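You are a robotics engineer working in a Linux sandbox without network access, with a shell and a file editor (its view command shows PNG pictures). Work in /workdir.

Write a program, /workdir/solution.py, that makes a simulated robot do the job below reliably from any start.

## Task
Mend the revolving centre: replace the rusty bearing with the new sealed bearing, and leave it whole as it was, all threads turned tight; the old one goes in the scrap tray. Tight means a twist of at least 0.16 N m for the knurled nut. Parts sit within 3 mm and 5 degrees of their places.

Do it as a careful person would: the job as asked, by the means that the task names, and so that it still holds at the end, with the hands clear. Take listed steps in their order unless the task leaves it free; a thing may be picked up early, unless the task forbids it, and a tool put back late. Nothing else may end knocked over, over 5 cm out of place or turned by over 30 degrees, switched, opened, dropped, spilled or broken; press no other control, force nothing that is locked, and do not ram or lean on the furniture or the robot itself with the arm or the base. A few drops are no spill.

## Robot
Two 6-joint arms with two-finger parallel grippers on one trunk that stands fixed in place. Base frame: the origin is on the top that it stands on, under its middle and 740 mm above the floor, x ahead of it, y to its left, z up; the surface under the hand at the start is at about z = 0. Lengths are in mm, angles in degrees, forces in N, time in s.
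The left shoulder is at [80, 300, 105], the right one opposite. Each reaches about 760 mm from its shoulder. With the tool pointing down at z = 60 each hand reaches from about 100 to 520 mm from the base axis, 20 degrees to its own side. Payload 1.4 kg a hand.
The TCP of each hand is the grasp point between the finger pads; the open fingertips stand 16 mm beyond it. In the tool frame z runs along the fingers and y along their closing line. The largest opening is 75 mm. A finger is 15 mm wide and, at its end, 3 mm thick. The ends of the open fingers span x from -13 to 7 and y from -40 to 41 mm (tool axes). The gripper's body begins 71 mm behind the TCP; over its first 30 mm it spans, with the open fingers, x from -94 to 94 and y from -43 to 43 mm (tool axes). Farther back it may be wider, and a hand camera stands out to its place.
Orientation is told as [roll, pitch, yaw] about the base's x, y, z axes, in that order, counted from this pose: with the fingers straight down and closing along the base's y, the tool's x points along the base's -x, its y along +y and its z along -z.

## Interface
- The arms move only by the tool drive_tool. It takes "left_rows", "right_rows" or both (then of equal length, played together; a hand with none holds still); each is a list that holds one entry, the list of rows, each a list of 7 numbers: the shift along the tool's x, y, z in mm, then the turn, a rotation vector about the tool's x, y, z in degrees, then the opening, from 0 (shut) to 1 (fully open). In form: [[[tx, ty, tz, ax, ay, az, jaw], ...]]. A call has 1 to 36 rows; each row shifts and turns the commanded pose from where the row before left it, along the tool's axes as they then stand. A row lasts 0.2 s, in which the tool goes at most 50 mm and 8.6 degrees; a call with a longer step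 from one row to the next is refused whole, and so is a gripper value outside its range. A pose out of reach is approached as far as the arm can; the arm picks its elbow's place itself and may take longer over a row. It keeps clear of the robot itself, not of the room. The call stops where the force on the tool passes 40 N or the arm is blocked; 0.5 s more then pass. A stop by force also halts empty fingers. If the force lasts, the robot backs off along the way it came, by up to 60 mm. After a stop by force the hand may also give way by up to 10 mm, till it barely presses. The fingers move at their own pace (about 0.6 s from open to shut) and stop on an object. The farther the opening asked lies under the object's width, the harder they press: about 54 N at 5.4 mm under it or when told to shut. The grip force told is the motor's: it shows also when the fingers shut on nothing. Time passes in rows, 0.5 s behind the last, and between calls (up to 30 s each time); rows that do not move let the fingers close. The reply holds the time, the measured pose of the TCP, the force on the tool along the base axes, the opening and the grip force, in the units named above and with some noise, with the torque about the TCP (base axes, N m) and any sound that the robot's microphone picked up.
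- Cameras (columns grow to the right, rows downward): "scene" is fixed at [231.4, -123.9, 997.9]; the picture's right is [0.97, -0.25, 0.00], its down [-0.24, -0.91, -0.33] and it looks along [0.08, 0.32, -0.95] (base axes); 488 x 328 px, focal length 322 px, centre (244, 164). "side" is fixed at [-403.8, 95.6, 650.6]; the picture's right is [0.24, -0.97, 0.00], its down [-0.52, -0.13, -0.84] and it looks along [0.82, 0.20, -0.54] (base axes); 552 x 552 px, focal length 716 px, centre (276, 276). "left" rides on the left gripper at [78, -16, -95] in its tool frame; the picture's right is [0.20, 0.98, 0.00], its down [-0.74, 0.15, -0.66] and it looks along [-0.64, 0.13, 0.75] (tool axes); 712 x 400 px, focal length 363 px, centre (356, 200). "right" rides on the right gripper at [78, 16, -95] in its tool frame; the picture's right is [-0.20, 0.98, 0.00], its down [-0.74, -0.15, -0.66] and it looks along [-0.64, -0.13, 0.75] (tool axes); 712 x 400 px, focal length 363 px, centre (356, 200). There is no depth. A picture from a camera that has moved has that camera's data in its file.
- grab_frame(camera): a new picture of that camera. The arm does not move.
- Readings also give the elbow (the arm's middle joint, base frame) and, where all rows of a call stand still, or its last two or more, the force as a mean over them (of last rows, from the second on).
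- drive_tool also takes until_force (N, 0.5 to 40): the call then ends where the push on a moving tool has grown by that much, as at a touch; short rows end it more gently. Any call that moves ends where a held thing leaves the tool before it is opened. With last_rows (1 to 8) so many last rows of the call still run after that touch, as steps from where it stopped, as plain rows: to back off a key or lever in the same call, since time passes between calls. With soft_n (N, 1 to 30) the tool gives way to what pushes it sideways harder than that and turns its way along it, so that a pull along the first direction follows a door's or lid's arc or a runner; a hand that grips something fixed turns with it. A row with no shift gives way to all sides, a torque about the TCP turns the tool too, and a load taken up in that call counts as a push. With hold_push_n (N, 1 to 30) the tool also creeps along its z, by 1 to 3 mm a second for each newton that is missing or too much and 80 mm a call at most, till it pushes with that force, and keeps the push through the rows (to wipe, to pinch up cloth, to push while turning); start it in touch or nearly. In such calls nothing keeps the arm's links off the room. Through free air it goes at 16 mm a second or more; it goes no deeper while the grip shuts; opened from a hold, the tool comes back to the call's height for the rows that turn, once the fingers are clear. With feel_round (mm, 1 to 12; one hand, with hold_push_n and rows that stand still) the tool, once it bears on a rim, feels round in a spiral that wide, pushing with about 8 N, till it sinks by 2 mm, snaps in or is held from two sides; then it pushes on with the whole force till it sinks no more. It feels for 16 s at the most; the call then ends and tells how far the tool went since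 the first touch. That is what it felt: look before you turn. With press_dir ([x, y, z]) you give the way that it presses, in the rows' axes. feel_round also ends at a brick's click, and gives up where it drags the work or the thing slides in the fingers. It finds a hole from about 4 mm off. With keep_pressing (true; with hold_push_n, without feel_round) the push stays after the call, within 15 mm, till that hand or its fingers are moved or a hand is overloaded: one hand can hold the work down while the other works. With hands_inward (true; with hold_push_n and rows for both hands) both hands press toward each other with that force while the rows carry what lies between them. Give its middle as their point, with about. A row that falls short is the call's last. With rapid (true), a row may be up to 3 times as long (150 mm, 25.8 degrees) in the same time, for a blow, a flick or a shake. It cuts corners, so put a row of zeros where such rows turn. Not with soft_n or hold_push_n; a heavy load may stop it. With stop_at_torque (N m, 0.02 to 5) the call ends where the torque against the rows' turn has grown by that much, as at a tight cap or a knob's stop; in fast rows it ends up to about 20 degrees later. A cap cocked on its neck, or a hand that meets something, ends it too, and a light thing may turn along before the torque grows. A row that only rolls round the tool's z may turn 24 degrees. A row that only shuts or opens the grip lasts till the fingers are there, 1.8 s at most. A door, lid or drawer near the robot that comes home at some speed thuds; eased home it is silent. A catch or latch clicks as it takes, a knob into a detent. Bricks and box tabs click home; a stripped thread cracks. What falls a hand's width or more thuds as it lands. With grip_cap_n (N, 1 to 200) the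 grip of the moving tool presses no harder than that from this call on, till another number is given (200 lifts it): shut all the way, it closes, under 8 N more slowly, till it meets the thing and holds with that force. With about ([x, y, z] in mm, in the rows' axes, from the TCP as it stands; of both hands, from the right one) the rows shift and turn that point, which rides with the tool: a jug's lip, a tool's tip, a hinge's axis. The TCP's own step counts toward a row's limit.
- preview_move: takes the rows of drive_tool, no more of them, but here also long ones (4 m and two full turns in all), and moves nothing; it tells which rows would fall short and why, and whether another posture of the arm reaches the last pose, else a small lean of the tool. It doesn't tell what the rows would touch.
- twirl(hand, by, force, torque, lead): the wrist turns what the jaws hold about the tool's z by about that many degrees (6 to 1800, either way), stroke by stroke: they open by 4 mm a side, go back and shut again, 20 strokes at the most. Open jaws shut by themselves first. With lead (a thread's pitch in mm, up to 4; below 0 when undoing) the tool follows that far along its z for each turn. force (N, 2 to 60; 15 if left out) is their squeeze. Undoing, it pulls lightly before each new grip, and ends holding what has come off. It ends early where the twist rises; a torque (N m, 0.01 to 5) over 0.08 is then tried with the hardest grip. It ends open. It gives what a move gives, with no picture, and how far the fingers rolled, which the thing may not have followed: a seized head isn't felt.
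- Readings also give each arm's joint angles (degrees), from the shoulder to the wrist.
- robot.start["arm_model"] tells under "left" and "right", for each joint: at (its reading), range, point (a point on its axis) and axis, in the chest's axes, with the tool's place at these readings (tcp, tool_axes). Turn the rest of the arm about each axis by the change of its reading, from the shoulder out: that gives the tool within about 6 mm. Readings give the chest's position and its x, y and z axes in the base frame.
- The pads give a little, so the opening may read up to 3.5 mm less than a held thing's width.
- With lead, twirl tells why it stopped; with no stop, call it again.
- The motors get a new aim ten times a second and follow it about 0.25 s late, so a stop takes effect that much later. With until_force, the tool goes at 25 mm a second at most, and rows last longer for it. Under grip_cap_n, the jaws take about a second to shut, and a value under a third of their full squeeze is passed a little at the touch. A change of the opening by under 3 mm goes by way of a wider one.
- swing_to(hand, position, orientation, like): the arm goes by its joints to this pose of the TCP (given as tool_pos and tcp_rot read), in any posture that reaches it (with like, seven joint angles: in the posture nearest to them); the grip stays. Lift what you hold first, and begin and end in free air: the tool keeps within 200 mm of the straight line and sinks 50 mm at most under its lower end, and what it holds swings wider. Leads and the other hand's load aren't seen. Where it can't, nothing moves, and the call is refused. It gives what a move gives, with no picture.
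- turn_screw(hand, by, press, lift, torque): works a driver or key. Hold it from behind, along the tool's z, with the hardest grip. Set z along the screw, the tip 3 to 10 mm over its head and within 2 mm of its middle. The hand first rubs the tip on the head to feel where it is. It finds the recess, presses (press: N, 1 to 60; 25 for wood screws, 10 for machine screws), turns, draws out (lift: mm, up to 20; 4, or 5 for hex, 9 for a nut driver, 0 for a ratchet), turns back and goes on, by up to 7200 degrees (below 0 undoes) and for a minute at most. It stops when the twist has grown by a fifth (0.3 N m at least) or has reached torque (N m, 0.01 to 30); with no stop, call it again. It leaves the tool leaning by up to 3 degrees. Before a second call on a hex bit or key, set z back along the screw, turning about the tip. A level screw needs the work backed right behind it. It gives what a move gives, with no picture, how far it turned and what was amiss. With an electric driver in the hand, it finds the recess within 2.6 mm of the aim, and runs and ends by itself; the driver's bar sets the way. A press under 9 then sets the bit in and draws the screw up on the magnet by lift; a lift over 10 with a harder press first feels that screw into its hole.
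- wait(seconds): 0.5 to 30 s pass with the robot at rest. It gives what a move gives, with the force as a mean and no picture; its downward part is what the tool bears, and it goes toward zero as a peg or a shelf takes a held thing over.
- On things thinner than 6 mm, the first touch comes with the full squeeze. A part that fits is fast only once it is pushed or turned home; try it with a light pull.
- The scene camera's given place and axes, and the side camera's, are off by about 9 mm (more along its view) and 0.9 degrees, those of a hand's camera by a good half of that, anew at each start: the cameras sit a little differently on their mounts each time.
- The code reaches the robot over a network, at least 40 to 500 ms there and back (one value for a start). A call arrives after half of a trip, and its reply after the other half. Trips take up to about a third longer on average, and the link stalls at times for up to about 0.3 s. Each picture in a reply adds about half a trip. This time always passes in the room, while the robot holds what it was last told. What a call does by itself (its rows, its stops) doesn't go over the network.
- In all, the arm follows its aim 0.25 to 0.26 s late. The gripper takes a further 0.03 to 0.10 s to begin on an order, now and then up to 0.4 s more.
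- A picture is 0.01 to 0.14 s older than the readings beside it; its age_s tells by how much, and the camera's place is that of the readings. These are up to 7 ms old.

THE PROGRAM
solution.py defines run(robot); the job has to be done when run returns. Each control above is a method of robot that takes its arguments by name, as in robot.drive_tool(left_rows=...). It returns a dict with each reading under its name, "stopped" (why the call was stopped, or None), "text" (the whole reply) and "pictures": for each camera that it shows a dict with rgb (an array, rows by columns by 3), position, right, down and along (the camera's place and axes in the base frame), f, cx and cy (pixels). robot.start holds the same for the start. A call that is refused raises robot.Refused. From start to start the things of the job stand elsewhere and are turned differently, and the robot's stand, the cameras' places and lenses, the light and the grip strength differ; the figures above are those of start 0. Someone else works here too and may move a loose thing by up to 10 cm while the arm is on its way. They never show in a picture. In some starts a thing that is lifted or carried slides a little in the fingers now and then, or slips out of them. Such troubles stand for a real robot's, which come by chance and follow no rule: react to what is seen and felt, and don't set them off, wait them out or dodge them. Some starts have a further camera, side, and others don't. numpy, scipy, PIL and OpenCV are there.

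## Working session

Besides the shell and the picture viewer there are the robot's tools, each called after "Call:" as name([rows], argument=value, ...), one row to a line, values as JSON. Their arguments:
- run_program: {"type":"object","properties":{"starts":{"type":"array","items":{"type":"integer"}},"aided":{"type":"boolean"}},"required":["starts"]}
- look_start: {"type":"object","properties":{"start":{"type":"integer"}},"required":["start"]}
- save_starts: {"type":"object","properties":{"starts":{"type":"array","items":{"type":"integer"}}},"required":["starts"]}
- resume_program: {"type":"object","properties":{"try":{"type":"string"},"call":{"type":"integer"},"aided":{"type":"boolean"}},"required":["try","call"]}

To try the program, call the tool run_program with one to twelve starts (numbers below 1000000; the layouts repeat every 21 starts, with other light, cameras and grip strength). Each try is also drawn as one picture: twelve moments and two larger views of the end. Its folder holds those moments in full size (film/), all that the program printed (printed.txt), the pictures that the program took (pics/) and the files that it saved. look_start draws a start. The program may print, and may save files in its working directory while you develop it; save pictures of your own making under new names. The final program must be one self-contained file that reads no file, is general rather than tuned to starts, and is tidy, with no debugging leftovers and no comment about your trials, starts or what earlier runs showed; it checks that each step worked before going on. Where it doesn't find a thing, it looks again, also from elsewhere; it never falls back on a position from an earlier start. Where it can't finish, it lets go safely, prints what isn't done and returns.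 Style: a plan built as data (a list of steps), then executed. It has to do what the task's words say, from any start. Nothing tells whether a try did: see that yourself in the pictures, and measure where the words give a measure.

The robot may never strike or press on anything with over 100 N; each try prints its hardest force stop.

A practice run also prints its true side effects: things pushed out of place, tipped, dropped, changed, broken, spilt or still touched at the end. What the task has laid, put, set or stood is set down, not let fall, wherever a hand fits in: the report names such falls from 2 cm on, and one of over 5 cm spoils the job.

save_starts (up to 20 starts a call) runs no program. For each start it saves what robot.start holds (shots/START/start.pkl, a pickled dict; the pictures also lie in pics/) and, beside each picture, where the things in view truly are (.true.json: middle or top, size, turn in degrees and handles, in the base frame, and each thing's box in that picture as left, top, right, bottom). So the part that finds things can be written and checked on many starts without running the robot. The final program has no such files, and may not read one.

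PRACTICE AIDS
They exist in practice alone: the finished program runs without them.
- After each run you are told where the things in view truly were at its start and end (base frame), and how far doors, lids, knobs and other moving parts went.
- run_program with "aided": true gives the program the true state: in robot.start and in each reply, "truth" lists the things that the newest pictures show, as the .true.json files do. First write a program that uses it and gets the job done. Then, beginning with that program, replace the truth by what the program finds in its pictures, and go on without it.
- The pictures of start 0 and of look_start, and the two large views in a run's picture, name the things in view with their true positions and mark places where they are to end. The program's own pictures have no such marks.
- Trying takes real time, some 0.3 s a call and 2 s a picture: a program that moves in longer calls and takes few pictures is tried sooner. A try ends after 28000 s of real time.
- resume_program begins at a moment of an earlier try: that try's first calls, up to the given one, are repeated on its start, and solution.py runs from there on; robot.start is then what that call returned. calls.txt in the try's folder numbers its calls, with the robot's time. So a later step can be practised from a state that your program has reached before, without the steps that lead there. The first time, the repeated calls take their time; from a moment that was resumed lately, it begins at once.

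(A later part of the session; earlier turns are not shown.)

```bash
cd /workdir && ls && wc -l src/*.py && cat src/d_arm.py
```

```text
__pycache__
dev
mk.sh
mont.py
pics
runs
shots
solution.py
src
src_033
src_035
src_v1
src_v2
start0
summ.py
v
zoom.py
   74 src/a_geometry.py
  186 src/b_shapes.py
  190 src/c_vision.py
  109 src/c_wmap.py
  325 src/d_arm.py
  107 src/e_room.py
  553 src/f_job.py
 1544 total
# --------------------------------------------------------------------- arm

FULL_OPENING = 75.0
GRASP = pose((0, 0, 19), FINGERS_DOWN)  # a well held part, in the tool frame
PINCH = np.array([0, 0, 10])  # the middle of the pads' hold on it


class Setback(Exception):
    """A step didn't work."""


def pitched(pitch):
    """The grasp with the part turned about the fingers' closing line."""
    return pose(PINCH, turn((0, pitch, 0))) @ shifted(GRASP, -PINCH)


def pitch_of(grasp):
    return heading(-grasp[[2, 0], 2])


def over(where, z, yaw, grasp=GRASP):
    """The tool's pose when it holds a part upright over the place, its bottom at z."""
    return standing(*where[:2, 3], z, yaw) @ inv(grasp)


def partway(start, end, share):
    swing = turn_vector(end[:3, :3] @ start[:3, :3].T)
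    return pose(start[:3, 3] + share * (end[:3, 3] - start[:3, 3]), turn(share * swing) @ start[:3, :3])


class Kinematics:
    """The arm's joints, by the model that the robot gives."""
    REACH = 570.0

    def __init__(self, model, chest):
        self.at, self.limits = np.array(model["at"]), np.array(model["range"]).T
        self.points, self.axes = np.add(model["point"], chest), np.array(model["axis"])
        axes = Rotation.from_matrix(np.transpose(model["tool_axes"])).as_matrix()
        self.tool = pose(np.add(model["tcp"], chest), axes)
        self.root = self.points[0, :2]

    def forward(self, joints):
        """The tool's pose, its change with each joint, and a point on each joint."""
        moved, points, axes = np.eye(4), [], []
        for point, axis, angle in zip(self.points, self.axes, joints - self.at):
            points.append(carry(moved, point))
            axes.append(moved[:3, :3] @ axis)
            turned = turn(axis * angle)
            moved = moved @ pose(point - turned @ point, turned)
        tool, points = moved @ self.tool, np.array(points)
        return tool, np.c_[np.radians(np.cross(axes, tool[:3, 3] - points)), axes].T, points

    def inverse(self, goal):
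        """The joint angles, limits aside, that put the tool there; None if it is too far."""
        if norm(goal[:2, 3] - self.root) > self.REACH:
            return None
        joints = self.at.copy()
        joints[0] = heading(goal[:2, 3] - self.root) * self.axes[0, 2]
        for _ in range(25):
            tool, change, _ = self.forward(joints)
            miss = np.r_[goal[:3, 3] - tool[:3, 3], turn_vector(goal[:3, :3] @ tool[:3, :3].T)]
            if np.abs(miss).max() < 0.02:
                return joints
            step = np.linalg.lstsq(change, miss, rcond=1e-4)[0]
            joints += step * min(1, 25 / np.abs(step).max())
        return None

    def leeway(self, joints):
        """How far the joints are from their limits."""
        if joints is None:
            return -np.inf
        return np.minimum(joints - self.limits[0], self.limits[1] - joints)[self.axes.any(axis=1)].min()


class Lean:
    """How the hand's true tilt (about x and y) and height differ from the readings.

    It is learnt from the pictures, as offsets of the joints plus a part that
    changes smoothly from place to place, plus the joints' play.
    """
    OFFSETS = np.array([1.5, 1.5, 0.0, 1.5, 3.0, 3.0, 3.0])
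    SMOOTH, EXTENT, PLAY = np.array([0.6, 0.6, 2.0]), 120.0, np.array([0.3, 0.3, 0.8])

    def __init__(self, kinematics):
        self.kinematics = kinematics
        self.postures, self.values, self.covariance = [], np.zeros(0), np.zeros((0, 0))

    def posture(self, joints):
        tool, change, _ = self.kinematics.forward(joints)
        return tool[:3, 3], change[[3, 4, 2]] * self.OFFSETS

    def shared(self, one, others):
        blocks = [one[1] @ other[1].T
                  + np.diag(self.SMOOTH ** 2) * np.exp(-0.5 * (norm(one[0] - other[0]) / self.EXTENT) ** 2)
                  for other in others]
        return np.hstack([np.zeros((3, 0))] + blocks)

    def expect(self, joints):
        """The mean and covariance of the difference at these joint angles."""
        here = self.posture(joints)
        shared = self.shared(here, self.postures)
        gain = np.linalg.solve(self.covariance, shared.T).T
        return gain @ self.values, self.shared(here, [here]) - gain @ shared.T + np.diag(self.PLAY ** 2)

    def learn(self, joints, value, doubt):
        here = self.posture(joints)
        shared = self.shared(here, self.postures)
        own = self.shared(here, [here]) + np.diag(self.PLAY ** 2) + doubt
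        self.covariance = np.block([[self.covariance, shared.T], [shared, own]])
        self.postures.append(here)
        self.values = np.r_[self.values, value]

    @staticmethod
    def applied(tool, lean):
        return pose(tool[:3, 3] + lean[2] * UP, turn((lean[0], lean[1], 0)) @ tool[:3, :3])


class Arm:
    """One arm with its gripper and camera. Goals are true poses; aims are poses as the arm reads them."""
    WIGGLE = np.array([1.6, -2.0, 0.0, 2.6, -1.6, 1.4, 0.0])
    CLOSEST = 118.0  # the raised hand keeps this far from the shoulder

    def __init__(self, robot, side):
        self.robot, self.side, self.reply = robot, side, robot.start
        self.kinematics = Kinematics(robot.start["arm_model"][side], robot.start["chest position"])
        self.root = standing(*self.kinematics.root)
        self.lean = Lean(self.kinematics)
        self.aim, self.opening = self.read_pose, FULL_OPENING
        self.mount, self.calibrated = inv(self.read_pose) @ View(robot.start["pictures"][side]).pose, False

    def reading(self, name):
        return np.array(self.reply[f"{self.side}_{name}"], float)

    @property
    def read_pose(self):
        axes = Rotation.from_euler("xyz", self.reading("tcp_rot"), degrees=True).as_matrix()
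        return pose(self.reading("tool_pos"), axes @ FINGERS_DOWN)

    @property
    def joints(self):
        return self.reading("joint angles")

    @property
    def width(self):
        return float(self.reading("grip_width"))

    @property
    def tool(self):
        return Lean.applied(self.read_pose, self.lean.expect(self.joints)[0])

    @property
    def yaw(self):
        return heading(self.tool[:3, 1]) - 90

    def azimuth(self, where):
        return heading(where[:3, 3] - self.root[:3, 3])

    def around(self, azimuth, reach):
        return self.root @ standing(0, 0, 0, azimuth) @ standing(reach, 0)

    def above(self, where, z, yaw):
        """The pose of the raised hand, as nearly over the place as the shoulder lets it come."""
        return over(self.around(self.azimuth(where), max(apart(where, self.root), self.CLOSEST)), z, yaw)

    def aim_for(self, goal):
        """The aim for a goal, with the fingers leaning outward if the joints need that."""
        tip, across = (goal @ GRASP)[:3, 3], toward(self.azimuth(goal) + 90)
        for angle in np.r_[0:10, 10:61:2]:
            leaned = pose(tip, turn(-angle * across)) @ shifted(goal, -tip)
            joints = self.kinematics.inverse(leaned)
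            if joints is not None:
                aim = Lean.applied(leaned, -self.lean.expect(joints)[0])
                if self.kinematics.leeway(self.kinematics.inverse(aim)) > 3:
                    return aim
        raise Setback("the place is out of reach")

    def attained(self, goal):
        """The true pose that the tool takes for a goal, and two points of the wrist."""
        aim = self.aim_for(goal)
        joints = self.kinematics.inverse(aim)
        return Lean.applied(aim, self.lean.expect(joints)[0]), self.kinematics.forward(joints)[2][4:6]

    def faces(self, goal, where):
        """Whether the camera has the place in its picture when the tool is at the goal."""
        seen = inv(self.attained(goal)[0] @ self.mount) @ where
        return (np.abs(seen[:2, 3]) < np.multiply((0.8, 0.47), seen[2, 3])).all()

    def way(self, goals, pace):
        """Aims that lead through the goals, at most `pace` apart."""
        aims = [self.aim]
        for goal in goals:
            start, end = aims[-1], self.aim_for(goal)
            step = inv(start) @ end
            count = int(max(norm(step[:3, 3]) / pace, norm(turn_vector(step[:3, :3])) / 8)) + 1
            aims += [partway(start, end, row / count) for row in range(1, count + 1)]
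        return aims[1:]

    def wiggled(self, aims, sizes):
        """The aims with all joints swinging to and fro, which frees them of their friction."""
        change = self.kinematics.forward(self.kinematics.inverse(aims[-1]))[1] @ self.WIGGLE
        swings = np.outer(sizes * (-1) ** np.arange(len(aims)), change)
        return [pose(aim[:3, 3] + swing[:3], turn(swing[3:]) @ aim[:3, :3]) for aim, swing in zip(aims, swings)]

    def rows(self, aims):
        steps = [inv(start) @ end for start, end in zip([self.aim] + aims, aims)]
        rows = [np.r_[step[:3, 3], turn_vector(step[:3, :3]), self.opening / FULL_OPENING].tolist() for step in steps]
        return {f"{self.side}_rows": [rows]}

    def free(self, aims):
        """Whether the arm keeps clear of the rest of the robot at these aims."""
        return "would meet" not in self.robot.preview_move(**self.rows(aims))["text"]

    def reaches(self, route, descent, margin):
        """Whether the arm is free on the route, and to wiggle within the margin round the descent."""
        try:
            aims = [self.aim_for(goal) for goal in route[::len(route) // 10 + 1] + descent]
            for goal, yaw in product(descent[-3::2], range(0, 360, 90)):
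                beside = shifted(goal, margin * toward(self.azimuth(goal) + yaw) - 5 * UP)
                aims += self.wiggled([self.aim_for(beside)] * 2, 1)
            return self.free(aims)
        except (Setback, self.robot.Refused):
            return False

    def back_off(self):
        """Step away from the part of the robot that is in the way."""
        steps = [20 * toward(yaw) + 8 * UP for yaw in range(0, 360, 45)]
        if steps := [step for step in steps if self.free([shifted(self.aim, step)])]:
            self.reply = self.robot.drive_tool(**self.rows([shifted(self.aim, np.mean(steps, axis=0))]))
            self.aim = self.read_pose

    def follow(self, aims, **options):
        """Drive through the aims, a row each."""
        for first in range(0, len(aims), 36):
            chunk = aims[first:first + 36]
            self.reply = self.robot.drive_tool(**self.rows(chunk), **options)
            if (stopped := self.reply["stopped"]) or "out of reach" in self.reply["text"]:
                self.aim = self.read_pose
                if "would meet" in self.reply["text"]:
                    self.back_off()
                raise Setback(stopped or "the arm falls short")
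            self.aim = chunk[-1]

    def move(self, *goals, pace=20):
        self.follow(self.way(goals, pace))

    def ease(self, goal, pace=1.5):
        """Creep to the goal with a slight wiggle, which keeps the hand on its line."""
        aims = self.way([goal], pace)
        self.follow(self.wiggled(aims, 0.45) + aims[-1:])

    def settle(self, goal, tolerance):
        """Move to the goal in free air, and trim the command till the hand rests there."""
        aim, trim = self.aim_for(goal), pose()
        for trial in range(4):
            miss = norm((self.read_pose @ GRASP - aim @ GRASP)[:3, 3] * (1, 1, 0.6))
            if trial == 3 and miss > tolerance + 3:
                self.aim = trim @ aim
                raise Setback("the hand doesn't get there")
            if trial:
                self.aim = partway(aim, self.read_pose, 0.5 + 0.5 * ramp(miss, 1, 4))
                trim = trim @ aim @ inv(self.aim)
            if miss < tolerance and norm(turn_vector((inv(aim) @ self.read_pose)[:3, :3])) < 3 or trial == 3:
                return
            self.follow(self.way([goal], 15) + self.wiggled([aim] * 14, np.linspace(1, 0.3, 14)) + [aim])

    def open(self, opening):
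        """Stop pushing and open the fingers."""
        self.follow([partway(self.aim, shifted(self.read_pose, 3 * UP), row / 3) for row in (1, 2, 3)])
        self.opening = min(opening, FULL_OPENING)
        self.follow([self.aim] * 3)

    def shut(self, force):
        self.opening = 0
        self.follow([self.aim] * 4, grip_cap_n=force)

    def grips(self, part):
        return self.opening == 0 and -3.5 < self.width - 2 * part.radius < 2

    def view(self):
        view = View(self.robot.grab_frame(camera=self.side)["pictures"][self.side])
        if not self.calibrated:
            self.calibrate(view)
        view.pose = self.tool @ self.mount
        view.blockers = [(Fingers(self.width), inv(self.mount))]
        return view

    def calibrate(self, view):
        """Find how the camera sits on the hand, from the open fingers in its picture."""
        fit = view.find(Fingers(self.width),
                        lambda guess: inv(self.mount @ pose(guess[:3] * (3.5, 3.5, 7), turn(0.4 * guess[3:]))),
                        np.outer(np.linspace(-4, 4, 41), np.eye(6)[2]), 45, kept=8)
        if fit.score > 0.6:
            self.mount, self.calibrated = inv(fit.pose), True

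    def sight(self, view, shape, expected, doubt, height=0.0, fallen=False):
        """The pose of a thing that stands near the expected one, truest at that height on it, or None.

        A fallen thing may lie any way round. The sight also teaches the lean,
        and sets the view's pose by the thing.
        """
        read, (lean, covariance) = self.read_pose, self.lean.expect(self.joints)
        spread = np.linalg.cholesky(covariance)

        def thing(guess):
            moved = shifted(expected, (*doubt * guess[3:5], 0))
            return shape.tumbled(moved, (*180 * guess[5:], 0)) if fallen else moved @ standing(0, 0, 0, 4 * guess[5])

        def place(guess):
            return inv(Lean.applied(read, lean + spread @ guess[:3]) @ self.mount) @ thing(guess)

        guesses = scattered(int(6 * doubt + 6 * spread[2, 2]), np.ones(6))
        if fallen:
            guesses = np.pad(tumbles(expected, (0, 25, 52, 90, 126, 180)) / 180, ((1, 0), (5, 0)))
        fit = view.find(shape, place, guesses, int(15 + 3 * doubt), 60 if fallen else 3 + len(guesses) // 25)
        if fit.score < 0.5 or norm(fit.guess[:3]) > 6:
            return None
        after = inv(inv(fit.information + np.eye(len(fit.guess)))[:3, :3])
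        alone = inv(after - 0.999 * np.eye(3))
        self.lean.learn(self.joints, lean + spread @ alone @ after @ fit.guess[:3], spread @ alone @ spread.T)
        found = thing(fit.guess)
        found[:2, 3] = carry(self.tool @ self.mount @ fit.pose, height * UP)[:2]
        view.pose = found @ inv(fit.pose)
        return found
```

```bash
cd /workdir && cat src/e_room.py
```

```text
# -------------------------------------------------------------------- room

TRAVEL = 136.0  # a carried part's bottom is this high
HOVER = 50.0  # from this height down the hand keeps its pitch
PITCHES = (0, 13, -13, 26, -26, 39, -39, 46, -46)


def hand_points():
    """Points that fill the closing fingers, the gripper's body and the camera, in the tool frame."""
    points = np.mgrid[-90:100:12, -88:89:12.5, -107:17:12].reshape(3, -1).T
    x, y, z = np.abs(points + (45, 0, 89)).T
    fingers = np.any([Fingers(opening).holds(points, 2) for opening in (25, 50, FULL_OPENING)], axis=0)
    return points[fingers | (z < 20) & ((x < 46) | (y < 30))]


def risk(gap):
    """The cost of passing a thing at that gap."""
    return 400 / min(gap, 28) if gap > 9 else np.inf


@cache
def enclosing_planes(thing):
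    """For each of the thing's hulls, planes that touch it at its faces, edges and corners."""
    slants = [turn(yaw * UP) @ turn((0, slant, 0))[:, 2] for yaw in range(0, 360, 45) for slant in (0, 45, 90)]
    planes = []
    for hull in thing.hulls:
        normals = np.unique(np.vstack([ConvexHull(hull).equations[:, :3], slants]).round(3), axis=0)
        planes.append(np.c_[normals, -(hull @ normals.T).max(axis=0)])
    return planes


class Room:
    """Where the things were last seen, and how much room they leave."""
    HAND = hand_points()
    TRUNK = Round([(0, 52), (45, 52)]), Round([(0, 22), (900, 22)])
    SHOULDER = Round([(0, 42), (45, 42)])

    def __init__(self, arms):
        self.places, self.tried = {}, []
        self.fixed = [(part, pose()) for part in self.TRUNK] + [(self.SHOULDER, arm.root) for arm in arms]

    def gaps(self, points, but=None):
        """How far each point is from the nearest thing."""
        things = [(thing, where) for thing, where in chain(self.fixed, self.places.items()) if thing is not but]
        hulls = [planes @ inv(where) for thing, where in things for planes in enclosing_planes(thing)]
        return np.min([(points @ planes[:, :3].T + planes[:, 3]).max(axis=-1) for planes in hulls], axis=0)

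    def clearance(self, arm, goals, but=None):
        """The least gap that the hand and wrist leave at these goals. The fingers may come nearer than the rest."""
        try:
            tools, wrists = zip(*map(arm.attained, goals))
        except Setback:
            return -np.inf
        hands, fingers = np.array([carry(tool, self.HAND) for tool in tools]), self.HAND[:, 2] > -60
        return min((self.gaps(hands, but) + 5 * fingers).min(), self.gaps(np.array(wrists)).min() - 55,
                   hands[:, ~fingers, 2].min())

    def best_stance(self, arm, where, but, cost):
        """The hand's yaw and pitch of least cost and risk on its way down to the place, or None."""
        stances = []
        for turned, pitch in product(range(-130, 131, 10), PITCHES):
            yaw, twist = arm.azimuth(where) + turned, 0.03 * abs(turned)
            stances.append((twist + cost(over(where, where[2, 3], yaw, pitched(pitch))), twist, yaw, pitch))
        best, choice = np.inf, None
        for least, twist, yaw, pitch in sorted(stances):
            if least + risk(np.inf) >= best:
                break
            descent = [over(where, where[2, 3] + lift, yaw, pitched(pitch)) for lift in (HOVER, 22, 0)]
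            descent[:0] = [partway(arm.above(where, TRAVEL, yaw), descent[0], share) for share in (0, 0.35, 0.7)]
            if least + risk(gap := self.clearance(arm, descent, but)) >= best:
                continue
            total = risk(gap) + twist + cost(arm.attained(descent[-1])[0])
            route = total < best and self.route(arm, where, yaw)
            for margin, total in ((16, total), (6, total + risk(gap))):
                if route and total < best and arm.reaches(route, descent, margin):
                    best, choice = total, (yaw, pitch)
        return choice

    def route(self, arm, where, yaw, z=TRAVEL):
        """Goals at that height from the hand to the place, on a bend if need be; none if all ways are barred."""
        start = arm.tool @ GRASP
        shares = np.linspace(0, 1, int(apart(start, where) / 40) + 4)
        azimuths = np.linspace(arm.azimuth(start), arm.azimuth(where), len(shares))
        yaws = azimuths + np.linspace(wrapped(arm.yaw - azimuths[0]), wrapped(yaw - azimuths[-1]), len(shares))
        ends = np.array([apart(start, arm.root), apart(where, arm.root)])
        swing = np.radians(min(np.ptp(azimuths), 170))
        straight = np.cos(swing / 2) / np.cos(swing * (shares - 0.5)) / np.interp(shares, (0, 1), 1 / ends)
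        for bend in (0, 40, 100, 200, -60):
            reaches = np.maximum(straight - bend * np.sin(np.pi * shares), ends.min().clip(arm.CLOSEST, 150))
            goals = [over(point, z, turned) for point, turned in zip(map(arm.around, azimuths, reaches), yaws)]
            if self.clearance(arm, goals) > min(5, self.clearance(arm, goals[:1]) - 3):
                return goals
        return []

    def free_spot(self, arms, roomy):
        """A free place on the table near the centre that these arms reach. A roomy one lets the hand pitch."""
        room, nearest = (130, 290) if roomy else (85, 190)
        spots = np.mgrid[165:500:15, -600:600:15, 5:6].reshape(3, -1).T
        merit = np.minimum(self.gaps(spots), room) - 0.1 * norm(spots - self.places[FOOT][:3, 3], axis=1)
        for arm in arms:
            reach = norm(spots - arm.root[:3, 3], axis=1)
            merit -= 2 * np.abs(reach - reach.clip(nearest, 370))
        for where in self.tried:
            merit -= np.maximum(100 - norm(spots - where[:3, 3], axis=1), 0)
        return standing(*spots[merit.argmax(), :2])
```

```bash
cd /workdir && cat src/f_job.py
```

```text
# --------------------------------------------------------------------- job

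SEATS = {RUSTY: 58.0, SEALED: 58.0, CONE: 59.5, NUT: 99.6}  # the height of each part's bottom on the spindle
HEAD = Stack((CONE, SEATS[CONE]), (NUT, SEATS[NUT]))
WHOLE = Stack((FOOT, 0), (HEAD, 0))
THREAD_START, THREAD_LEAD = 107.3, 1.25
SNUG, TIGHT = 0.2, 0.35  # N m beyond the free-running twist; 0.16 is asked for
LIGHT_GRIP, FIRM_GRIP = 18, 45  # N
NOOKS = [(FOOT, 30, 25), (FOOT, 55, 45), (TRAY, 35, 20)]  # where a part doesn't stand out from afar
COCKED = 15  # a part that is tilted less counts as upright
TIPPING = 44  # a part that is tilted less rights itself on the table
TRIES = 6


class Job:
    """The steps of the repair. One arm moves at a time, while the other waits aside."""

    def __init__(self, robot):
        self.robot = robot
        self.arms = [Arm(robot, side) for side in ("left", "right")]
        self.room = Room(self.arms)
        self.places = self.room.places
        self.held, self.pitch, self.grasp = None, 0.0, GRASP
        self.fallen, self.scene_shift, self.twists = set(), np.zeros(3), []

    # Moving about

    @property
    def height(self):
        """The height at which a well held part's bottom would be."""
        return (self.arm.tool @ GRASP)[2, 3]

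    @property
    def askew(self):
        return abs(pitch_of(self.grasp)) > 8

    @property
    def worker(self):
        return self.nearest_arm(self.places[FOOT])

    def nearest_arm(self, where):
        return min(self.arms, key=lambda arm: apart(arm.root, where))

    def use(self, arm):
        if arm is not self.arm:
            self.withdraw()
            self.arm = arm

    def rise(self):
        """Lift the hand, and turn it upright once it is clear of the table."""
        here, yaw, z = self.arm.tool @ GRASP, self.arm.yaw, TRAVEL
        for _ in range(TRIES):
            if self.height > TRAVEL - 10:
                return
            hover = [shifted(self.arm.tool, (HOVER - self.height) * UP)] if self.height < HOVER else []
            self.arm.move(*hover, self.arm.above(here, z, yaw), pace=12)
            z += min(TRAVEL - self.height, 12)
        raise Setback("the hand doesn't come up")

    def travel(self, where, yaw):
        self.rise()
        if not self.held:
            self.arm.opening = FULL_OPENING
        if not (route := self.room.route(self.arm, where, yaw, TRAVEL + 20 * self.askew)):
            raise Setback("there is no free way")
        self.arm.move(*route, route[-1], pace=25)  # a row at rest lets the arm catch up

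    def withdraw(self):
        azimuth = 80 * np.sign(self.arm.root[1, 3])
        self.travel(self.arm.around(azimuth, 160), azimuth)

    def recover(self):
        """After a setback, note a part that was lost and let go of what isn't carried."""
        if self.held and not self.arm.grips(self.held):
            here = self.arm.tool @ GRASP
            over_spindle = apart(here, self.places[FOOT]) < 10
            self.places[self.held] = self.seat(self.held) if over_spindle else self.grounded(here)
            self.fallen.add(self.held)
            self.held, self.grasp = None, GRASP
        if not self.held and self.arm.opening == 0 and self.arm.width > 5:
            self.arm.open(self.arm.width + 20)

    # Looking

    def view(self):
        """A picture from the hand, which also tells how a held part sits in the fingers."""
        view = self.arm.view()
        if self.held:
            def place(guess):
                slide = pose(guess[:3] * (2.5, 0.7, 2.5), turn((guess[3], 0, 0)))
                return inv(self.arm.mount) @ slide @ pitched(self.pitch + 5 * guess[4])

            fit = view.find(self.held, place, scattered(24, (1, 1, 1, 1, 2)), 25)
            if not self.arm.grips(self.held):
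                raise Setback("the part has left the fingers")
            if fit.score > 0.48:
                self.grasp = self.arm.mount @ fit.pose
            view.blockers.append((self.held, inv(self.arm.mount) @ self.grasp))
        return view

    def look_at(self, where, back=45):
        """A picture of the place, best with the hand that far short of it."""
        self.rise()
        for short, turned in product((back, 0, 110), (0, 25, -25, 50, -50, 90, -90)):
            yaw = self.arm.azimuth(where) + turned
            vantage = standing(*where[:2, 3], 0, yaw) @ standing(-short, 0)
            if (route := self.room.route(self.arm, vantage, yaw)) and self.arm.faces(route[-1], where):
                self.travel(vantage, yaw)
                return self.view()
        raise Setback("the place can't be looked at")

    def fixed_view(self, camera):
        view = View(self.robot.grab_frame(camera=camera)["pictures"][camera])
        view.pose = shifted(view.pose, self.scene_shift * (camera == "scene"))
        return view

    def overviews(self):
        """Ever more looks at the table: from the fixed cameras, then from each hand."""
        self.withdraw()
        for camera in ("scene", "side"):
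            if camera in self.robot.start["pictures"]:
                yield Overview(self.fixed_view(camera))
        for arm, azimuth in product([self.arm] if self.held else self.arms, range(-70, 71, 35)):
            with suppress(Setback):
                self.use(arm)
                yield Overview(self.look_at(arm.around(azimuth, 170)))

    def in_tray(self, where):
        return TRAY in self.places and (np.abs((inv(self.places[TRAY]) @ where)[:2, 3]) < TRAY.HALF - 8).all()

    def grounded(self, where):
        """An upright pose on what lies under the place."""
        on_foot = (np.abs((inv(self.places[FOOT]) @ where)[:2, 3]) < FOOT.BLOCK[:2]).all()
        return standing(*where[:2, 3], 2 * FOOT.BLOCK[2] if on_foot else TRAY.FLOOR * self.in_tray(where))

    def seat(self, part):
        return shifted(self.places[FOOT], SEATS[part] * UP)

    def mounted(self, part):
        return part in self.places and part.lowest(self.places[part]) > SEATS[part] - 5

    def see_centre(self, view, but=None):
        """Measure the centre's place anew."""
        parts = [(part, SEATS[part]) for part in SEATS if self.mounted(part) and part is not but]
        for doubt in (2, 8):
            found = self.arm.sight(view, Stack((FOOT, 0), (SPINDLE, 0), *parts), self.places[FOOT], doubt,
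                                   min(self.height, SPINDLE.height))
            if found is not None:
                self.places[FOOT] = self.places[SPINDLE] = found
                return found
        raise Setback("the centre isn't seen")

    def sight_on_spindle(self, part, view, fallen):
        """The part's pose on the spindle, or None. A fallen part may sit cocked or hang on the tip."""
        def place(guess):
            moved = shifted(expected, guess[:3] * (play, play, 20))
            return inv(view.pose) @ moved @ pose(axes=turn((*20 * fallen * guess[3:], 0)))

        z = self.places[part][2, 3]
        expected = self.places[part] if fallen else shifted(self.places[FOOT], z * UP)
        play, spacing, slants, kept = (3, 7, (0, 15, 30, 45), 20) if fallen else (0.4, 1.5, (0,), 4)
        guesses = [(0, 0, (height - z) / 20, *rotation / 20) for rotation in tumbles(expected, slants)
                   for height in np.arange(SEATS[part], SPINDLE.height + 1, spacing)]
        fit = view.find(part, place, np.vstack([np.zeros(5), guesses]), int(7 * play), kept)
        found = view.pose @ fit.pose
        likely = fit.score > 0.45 + 0.1 * fallen and norm(fit.guess) < 6
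        return found if likely and part.lowest(found) > SEATS[part] - 4 else None

    def sight_loose(self, part, view, doubt, fallen):
        """The pose of a part that lies about, or None. A bearing is the same either way up."""
        found = self.arm.sight(view, part, self.places[part], doubt, fallen=fallen)
        if found is None or self.room.gaps(carry(found, part.middle), part) < 0:
            return None
        redness = view.redness(part, found)
        if redness < 0.08 if part is RUSTY else redness > 0.25:
            return None
        return part.tumbled(found, (180, 0, 0)) if part in (RUSTY, SEALED) and tilt(found) > 100 else found

    def see(self, part, view, doubt):
        """Measure the part's place anew, near where it is thought to be."""
        if mounted := self.mounted(part):
            view.blockers.append((part, inv(view.pose) @ self.places[part]))
            with suppress(Setback):
                self.see_centre(view, but=part)
            view.blockers.pop()
        else:
            view.blockers.append((Stack((FOOT, 0), (SPINDLE, 0)), inv(view.pose) @ self.places[FOOT]))
        for fallen in (True,) if part in self.fallen else (False, True):
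            found = (self.sight_on_spindle(part, view, fallen) if mounted
                     else self.sight_loose(part, view, doubt, fallen))
            if found is not None:
                self.places[part] = found
                return
        del self.places[part]
        raise Setback("the part isn't where it was")

    def held_offset(self):
        """Where the held part's bottom is, counted from the foot of the centre."""
        view = self.view()
        centre = self.see_centre(view)
        return (view.pose @ inv(self.arm.mount) @ self.grasp - centre)[:3, 3]

    def leads(self, part):
        """The places at which the part may be, the likeliest first."""
        if part in self.places:
            yield self.places[part]
        yield self.seat(part)
        for overview in self.overviews():
            for merit, where in overview.candidates(part, part)[:3]:
                if merit > 0.2 and self.room.gaps(where[:3, 3] + 5 * UP) > -4:
                    yield self.grounded(where)
        for (thing, *nook), signs in product(NOOKS, product((-1, 1), repeat=2)):
            if thing in self.places:
                yield self.grounded(self.places[thing] @ standing(*np.multiply(nook, signs)))

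    def stance(self, part):
        """The best yaw and pitch for gripping the part, or None."""
        def cost(tool):
            across, along = (inv(tool) @ where)[1:3, 2].clip(-1, 1)
            return 1.7 * np.degrees(np.arccos(-along)) + 0.3 * np.degrees(np.arcsin(across)) ** 2

        where = self.places[part]
        if self.mounted(part):
            lengthwise = wrapped(2 * (heading(where[:, 2]) - self.arm.azimuth(where))) / 2
            return self.arm.azimuth(where) + lengthwise * (tilt(where) > COCKED), 0
        return self.room.best_stance(self.arm, self.stand_in(part), part, cost)

    def stand_in(self, part):
        """Where an upright part would stand to be gripped at the same point as this one."""
        point = carry(self.places[part] @ inv(GRASP), PINCH) - carry(inv(GRASP), PINCH)
        return standing(*point[:2], max(point[2], part.lowest(self.places[part])))

    def locate(self, part):
        """Find the part, if possible with a hand that can grip it."""
        for lead in self.leads(part):
            self.places[part] = lead
            arms = sorted(self.arms, key=lambda arm: apart(arm.root, lead) - 120 * (arm is self.worker))
            try:
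                for arm in arms + arms[:1]:
                    self.use(arm)
                    if self.stance(part):
                        break
                return self.see(part, self.look_at(lead, 20 if self.mounted(part) else 45), 15)
            except Setback as setback:
                print(f"Looking further: {setback}.")
                self.places.pop(part, None)
        raise Setback("the part isn't found")

    def locate_tray(self):
        """Look at the tray from close by, till it is seen where it was expected."""
        overviews = self.overviews()
        for _ in range(10):
            expected = self.places.get(TRAY)
            if expected is not None:
                overview = Overview(self.look_at(expected, 70))
            elif (overview := next(overviews, None)) is None:
                break
            merit, found = overview.tray()
            self.places.pop(TRAY, None)
            if merit > 0.1:
                self.places[TRAY] = found
                if expected is not None and apart(found, expected) < 20:
                    return found
        raise Setback("the tray isn't found")

    # Handling

    def close_on(self, part, yaw, pitch, lifts):
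        """Come down to the part, looking at it from each of these heights over it, and grip it."""
        def goal(lift):
            stand = self.stand_in(part)
            return over(stand, stand[2, 3] + lift + abs(pitch) / 15, yaw, pitched(pitch))

        for lift in lifts:
            self.arm.settle(goal(lift), 2.5 + lift / 10)
            self.see(part, self.view(), 2 + lift / 10)
        self.arm.settle(goal(0), 1.3)
        grasp = inv(self.arm.tool) @ self.places[part]
        if abs(grasp[1, 2]) > 0.4:
            raise Setback("the part lies across the fingers")
        self.arm.shut(FIRM_GRIP if part is NUT or tilt(self.places[part]) > 2 * COCKED else LIGHT_GRIP)
        if not self.arm.grips(part):
            raise Setback("the fingers missed the part")
        self.pitch = pitch_of(grasp)

    def pick_up(self, part):
        self.locate(part)
        where, mounted = self.stand_in(part), self.mounted(part)
        if not (stance := self.stance(part)):
            raise Setback("there is no room for the hand")
        yaw, pitch = stance
        self.travel(where, yaw)
        if mounted and part is NUT:
            self.unscrew()
        else:
            self.close_on(part, yaw, pitch, (35, 0) if mounted else (HOVER + 5, 20, 0))
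        self.held, self.grasp, where = part, pitched(self.pitch), self.places.pop(part)
        self.fallen.discard(part)
        if mounted:
            self.arm.ease(over(where, TRAVEL, self.arm.yaw), pace=2.5)
        self.rise()

    def take(self, part):
        """Get the part squarely into the hand that works on the centre, by way of the table if need be."""
        for _ in range(TRIES):
            if self.held is part and self.arm is self.worker and not self.askew:
                return
            if self.held:
                self.park()
            self.pick_up(part)
        raise Setback("the part doesn't come to sit squarely in the fingers")

    def lower(self, start, gap):
        """Ease the tool down from the start till the held part rests, which it should after that gap."""
        heights = [self.height]
        for depth in np.arange(5, gap + 35, 5):
            self.arm.ease(shifted(start, -depth * UP))
            heights.append(self.height)
            if len(heights) > 3 and heights[-3] - heights[-1] < 3:
                return
        raise Setback("the part finds no rest")

    def let_go(self, where):
        part, self.held, self.grasp = self.held, None, GRASP
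        self.places[part] = where
        self.arm.open(2 * part.radius + 20)
        self.see(part, self.view(), 8 if part in self.fallen else 4)

    def set_down(self, where, on=None):
        """Set the held part down there, as upright as the hand can turn it, else crosswise for the next grip."""
        def goal(lift):
            tool = over(where, 0, yaw, pitched(pitch))
            return shifted(tool, (where[2, 3] + lift - self.held.lowest(tool @ self.grasp)) * UP)

        def cost(tool):
            angle = tilt(tool @ self.grasp)
            rest = self.held.flank * (angle > TIPPING)
            lengthwise = abs(tool[:3, 1] @ toward(self.arm.azimuth(where) + 90))
            return 1.7 * abs(angle - rest) + rest * (1.7 + 0.3 * lengthwise)

        righted = inv(pitched(np.clip(pitch_of(self.grasp), min(PITCHES), max(PITCHES)))) @ self.grasp
        if not (stance := self.room.best_stance(self.arm, shifted(where, -self.held.lowest(righted) * UP), on, cost)):
            raise Setback("there is no room for the hand")
        yaw, pitch = stance
        self.travel(where, yaw)
        self.arm.move(goal(HOVER - 10), pace=15)
        self.view()
        self.arm.move(goal(12), pace=6)
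        self.lower(goal(12), 12)
        resting = self.arm.tool @ self.grasp
        if self.held.lowest(resting) > where[2, 3] + 12:
            raise Setback("something lies under the part")
        if tilt(resting) > COCKED:
            self.fallen.add(self.held)
        self.let_go(standing(*carry(resting, self.held.middle)[:2], where[2, 3]))

    def park(self):
        """Set the held part down on a bare spot of the table."""
        for _ in range(5):
            spot = self.room.free_spot({self.arm, self.worker}, self.askew)
            self.room.tried.append(spot)
            if Overview(self.look_at(spot)).bare(spot):
                self.set_down(spot)
                return self.room.tried.clear()
        raise Setback("no bare spot is found")

    # The nut

    def swing(self, z, way, start=-90, end=90):
        """Turn the hand about the spindle, along the thread if it grips: way 1 undoes, way -1 tightens."""
        centre, climb = self.places[FOOT], THREAD_LEAD / 360 * (self.arm.opening == 0)
        self.arm.move(*[over(centre, z + way * (angle + 90) * climb, self.arm.azimuth(centre) + way * angle, self.grasp)
                        for angle in np.r_[start + 30:end:30, end]])

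    def strokes(self, way):
        """Grip the nut again and again for half a turn that way. Gives its height each time."""
        yaw = self.arm.azimuth(self.places[FOOT]) - 90 * way
        self.travel(self.places[FOOT], yaw)
        self.close_on(NUT, yaw, 0, (18, 0))
        for _ in range(22):
            z = self.places[NUT][2, 3]
            yield z
            self.arm.open(2 * NUT.radius + 20)
            self.swing(z + 1, -way)
            self.close_on(NUT, yaw, 0, (0,))
        raise Setback("the nut doesn't follow its thread")

    def comes_off(self):
        """Whether the gripped nut follows a light pull."""
        before = self.height
        self.arm.ease(over(self.places[FOOT], before + 12, self.arm.yaw))
        return self.height > before + 4

    def unscrew(self):
        for z in self.strokes(1):
            self.swing(z, 1)
            if z > THREAD_START - 2 and self.comes_off():
                return

    def tighten(self):
        """Run the nut down in steps, shorter near its seat, till the twist has risen and stays up."""
        self.mount(NUT)
        for z in self.strokes(-1):
            angle, felt = -90, 0
            while angle < 90 or felt:
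                step = 3 if felt else 10 if z < SEATS[NUT] + 1.3 else 30
                self.swing(z, -1, angle, angle + step)
                self.twists.append(self.arm.reading("wrist_torque")[2])
                angle, twist = angle + step, self.twists[-1] - np.median(self.twists)
                felt = felt + 1 if twist > SNUG and angle < 105 else 0
                if felt > 10 or felt > 1 and twist > TIGHT:
                    self.arm.open(2 * NUT.radius + 20)
                    return self.check_nut()

    def check_nut(self):
        self.locate(NUT)
        if abs(self.places[NUT][2, 3] - SEATS[NUT]) > 1.5:
            raise Setback("the nut isn't on its seat")

    # Steps

    def survey(self):
        """Take both arms out of the way, find the centre, and note what else stands on the table."""
        scenes = [Overview(View(self.robot.start["pictures"]["scene"]))]
        self.note_things(scenes)
        for self.arm in self.arms:
            self.withdraw()
        scenes.append(Overview(self.fixed_view("scene")))
        self.note_things(scenes)
        for overview in chain(scenes, self.overviews()):
            for merit, lead in overview.candidates(FOOT, WHOLE, range(-90, 90, 15), 24)[:2]:
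                likely = merit > 0.3 and self.room.gaps(lead[:3, 3] + 5 * UP, SEALED) > 0
                if not likely or (centre := self.find_centre(lead)) is None:
                    continue
                if overview in scenes:
                    self.scene_shift = (centre - lead)[:3, 3]
                for thing, where in self.places.items():
                    self.places[thing] = shifted(where, self.scene_shift)
                for part in (FOOT, SPINDLE, RUSTY, CONE, NUT):
                    self.places[part] = shifted(centre, SEATS.get(part, 0) * UP)
                return
        raise Setback("the centre isn't found")

    def note_things(self, scenes):
        """Note the likeliest place of each thing that the pictures show."""
        sightings = {LEAFLET: [scene.leaflet() for scene in scenes], TRAY: [scene.tray() for scene in scenes],
                     SEALED: [candidate for scene in scenes for candidate in scene.candidates(SEALED, SEALED)]}
        for thing, candidates in sightings.items():
            merit, where = max(candidates, key=lambda candidate: candidate[0], default=(0, None))
            if merit > 0.22:
                self.places[thing] = where

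    def find_centre(self, lead):
        """The centre's pose near the lead, or None: first its round head, then how its foot is turned, then both."""
        self.use(self.nearest_arm(lead))
        view = self.look_at(lead)
        if (where := self.arm.sight(view, HEAD, lead, 20)) is None:
            return None
        seen = inv(view.pose) @ where
        view.blockers.append((HEAD, seen))
        fit = view.find(FOOT, lambda guess: seen @ standing(*guess * (4, 4, 4, 180)),
                        np.outer(range(-90, 90, 6), (0, 0, 0, 1 / 180)), 15)
        if fit.score < 0.4:
            return None
        where = where @ standing(0, 0, 0, 180 * fit.guess[3])
        return self.arm.sight(self.look_at(where, 20), WHOLE, where, 5)

    def lay_aside(self, part):
        self.take(part)
        self.park()

    def scrap(self, part):
        """Set the part down in the tray, unless it lies there."""
        if not self.held and not self.mounted(part):
            self.locate(part)
            if self.in_tray(self.places[part]) and not (part in self.fallen and self.stance(part)):
                return
        self.take(part)
        self.set_down(shifted(self.locate_tray(), TRAY.FLOOR * UP), TRAY)
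        self.locate_tray()
        if not self.in_tray(self.places[part]):
            raise Setback("the part lies beside the tray")

    def mount(self, part):
        """Put the part on the spindle: on its seat, or the nut on the start of its thread."""
        rest = THREAD_START if part is NUT else SEATS[part]
        if not self.held and (part not in self.places or self.mounted(part)):
            self.locate(part)
            if self.mounted(part) and self.places[part][2, 3] < rest + 1.5:
                return
        self.take(part)
        yaw = self.arm.azimuth(self.places[FOOT]) + 90 * (part is NUT)
        self.travel(self.places[FOOT], yaw)
        self.held_offset()
        if self.askew:
            raise Setback("the part sits askew in the fingers")
        for _ in range(4):
            self.arm.settle(over(self.places[FOOT], SPINDLE.height + 6, yaw, self.grasp), 1.0)
            if norm(self.held_offset()[:2]) < 1:
                break
        self.lower(over(self.places[FOOT], SPINDLE.height + 6, yaw, self.grasp), SPINDLE.height + 6 - rest)
        if self.held_offset()[2] > rest + 1.5:
            self.arm.ease(over(self.places[FOOT], TRAVEL, yaw, self.grasp), pace=2.5)
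            raise Setback("the part catches on the spindle")
        if part is NUT:
            self.swing(rest - 5, -1)
            if self.comes_off():
                raise Setback("the nut hasn't caught its thread")
        self.let_go(shifted(self.places[FOOT], rest * UP))
        if self.places[part][2, 3] > rest + 1.5:
            raise Setback("the part stands proud")

    def give_up(self):
        if self.held:
            self.park()
        self.withdraw()


PLAN = [
    ("find the revolving centre", Job.survey),
    ("unscrew the nut and lay it aside", Job.lay_aside, NUT),
    ("lift the cone head off and lay it aside", Job.lay_aside, CONE),
    ("put the rusty bearing in the scrap tray", Job.scrap, RUSTY),
    ("fit the sealed bearing", Job.mount, SEALED),
    ("put the cone head back", Job.mount, CONE),
    ("put the nut on its thread", Job.mount, NUT),
    ("turn the nut tight", Job.tighten),
    ("check that the rusty bearing is still in the tray", Job.scrap, RUSTY),
    ("take the hand away", Job.withdraw),
]


def attempt(job, name, action, *arguments):
    """Do a step, anew after each setback. Tells whether it worked."""
    for _ in range(TRIES):
        try:
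            job.recover()
            action(job, *arguments)
            print(f"Done: {name}.")
            return True
        except (Setback, job.robot.Refused) as setback:
            print(f"Setback in '{name}': {setback}.")
    return False


def run(robot):
    job = Job(robot)
    for index, step in enumerate(PLAN):
        if not attempt(job, *step):
            attempt(job, "let go safely", Job.give_up)
            print("Not done: " + "; ".join(name for name, *_ in PLAN[index:]) + ".")
            return
```

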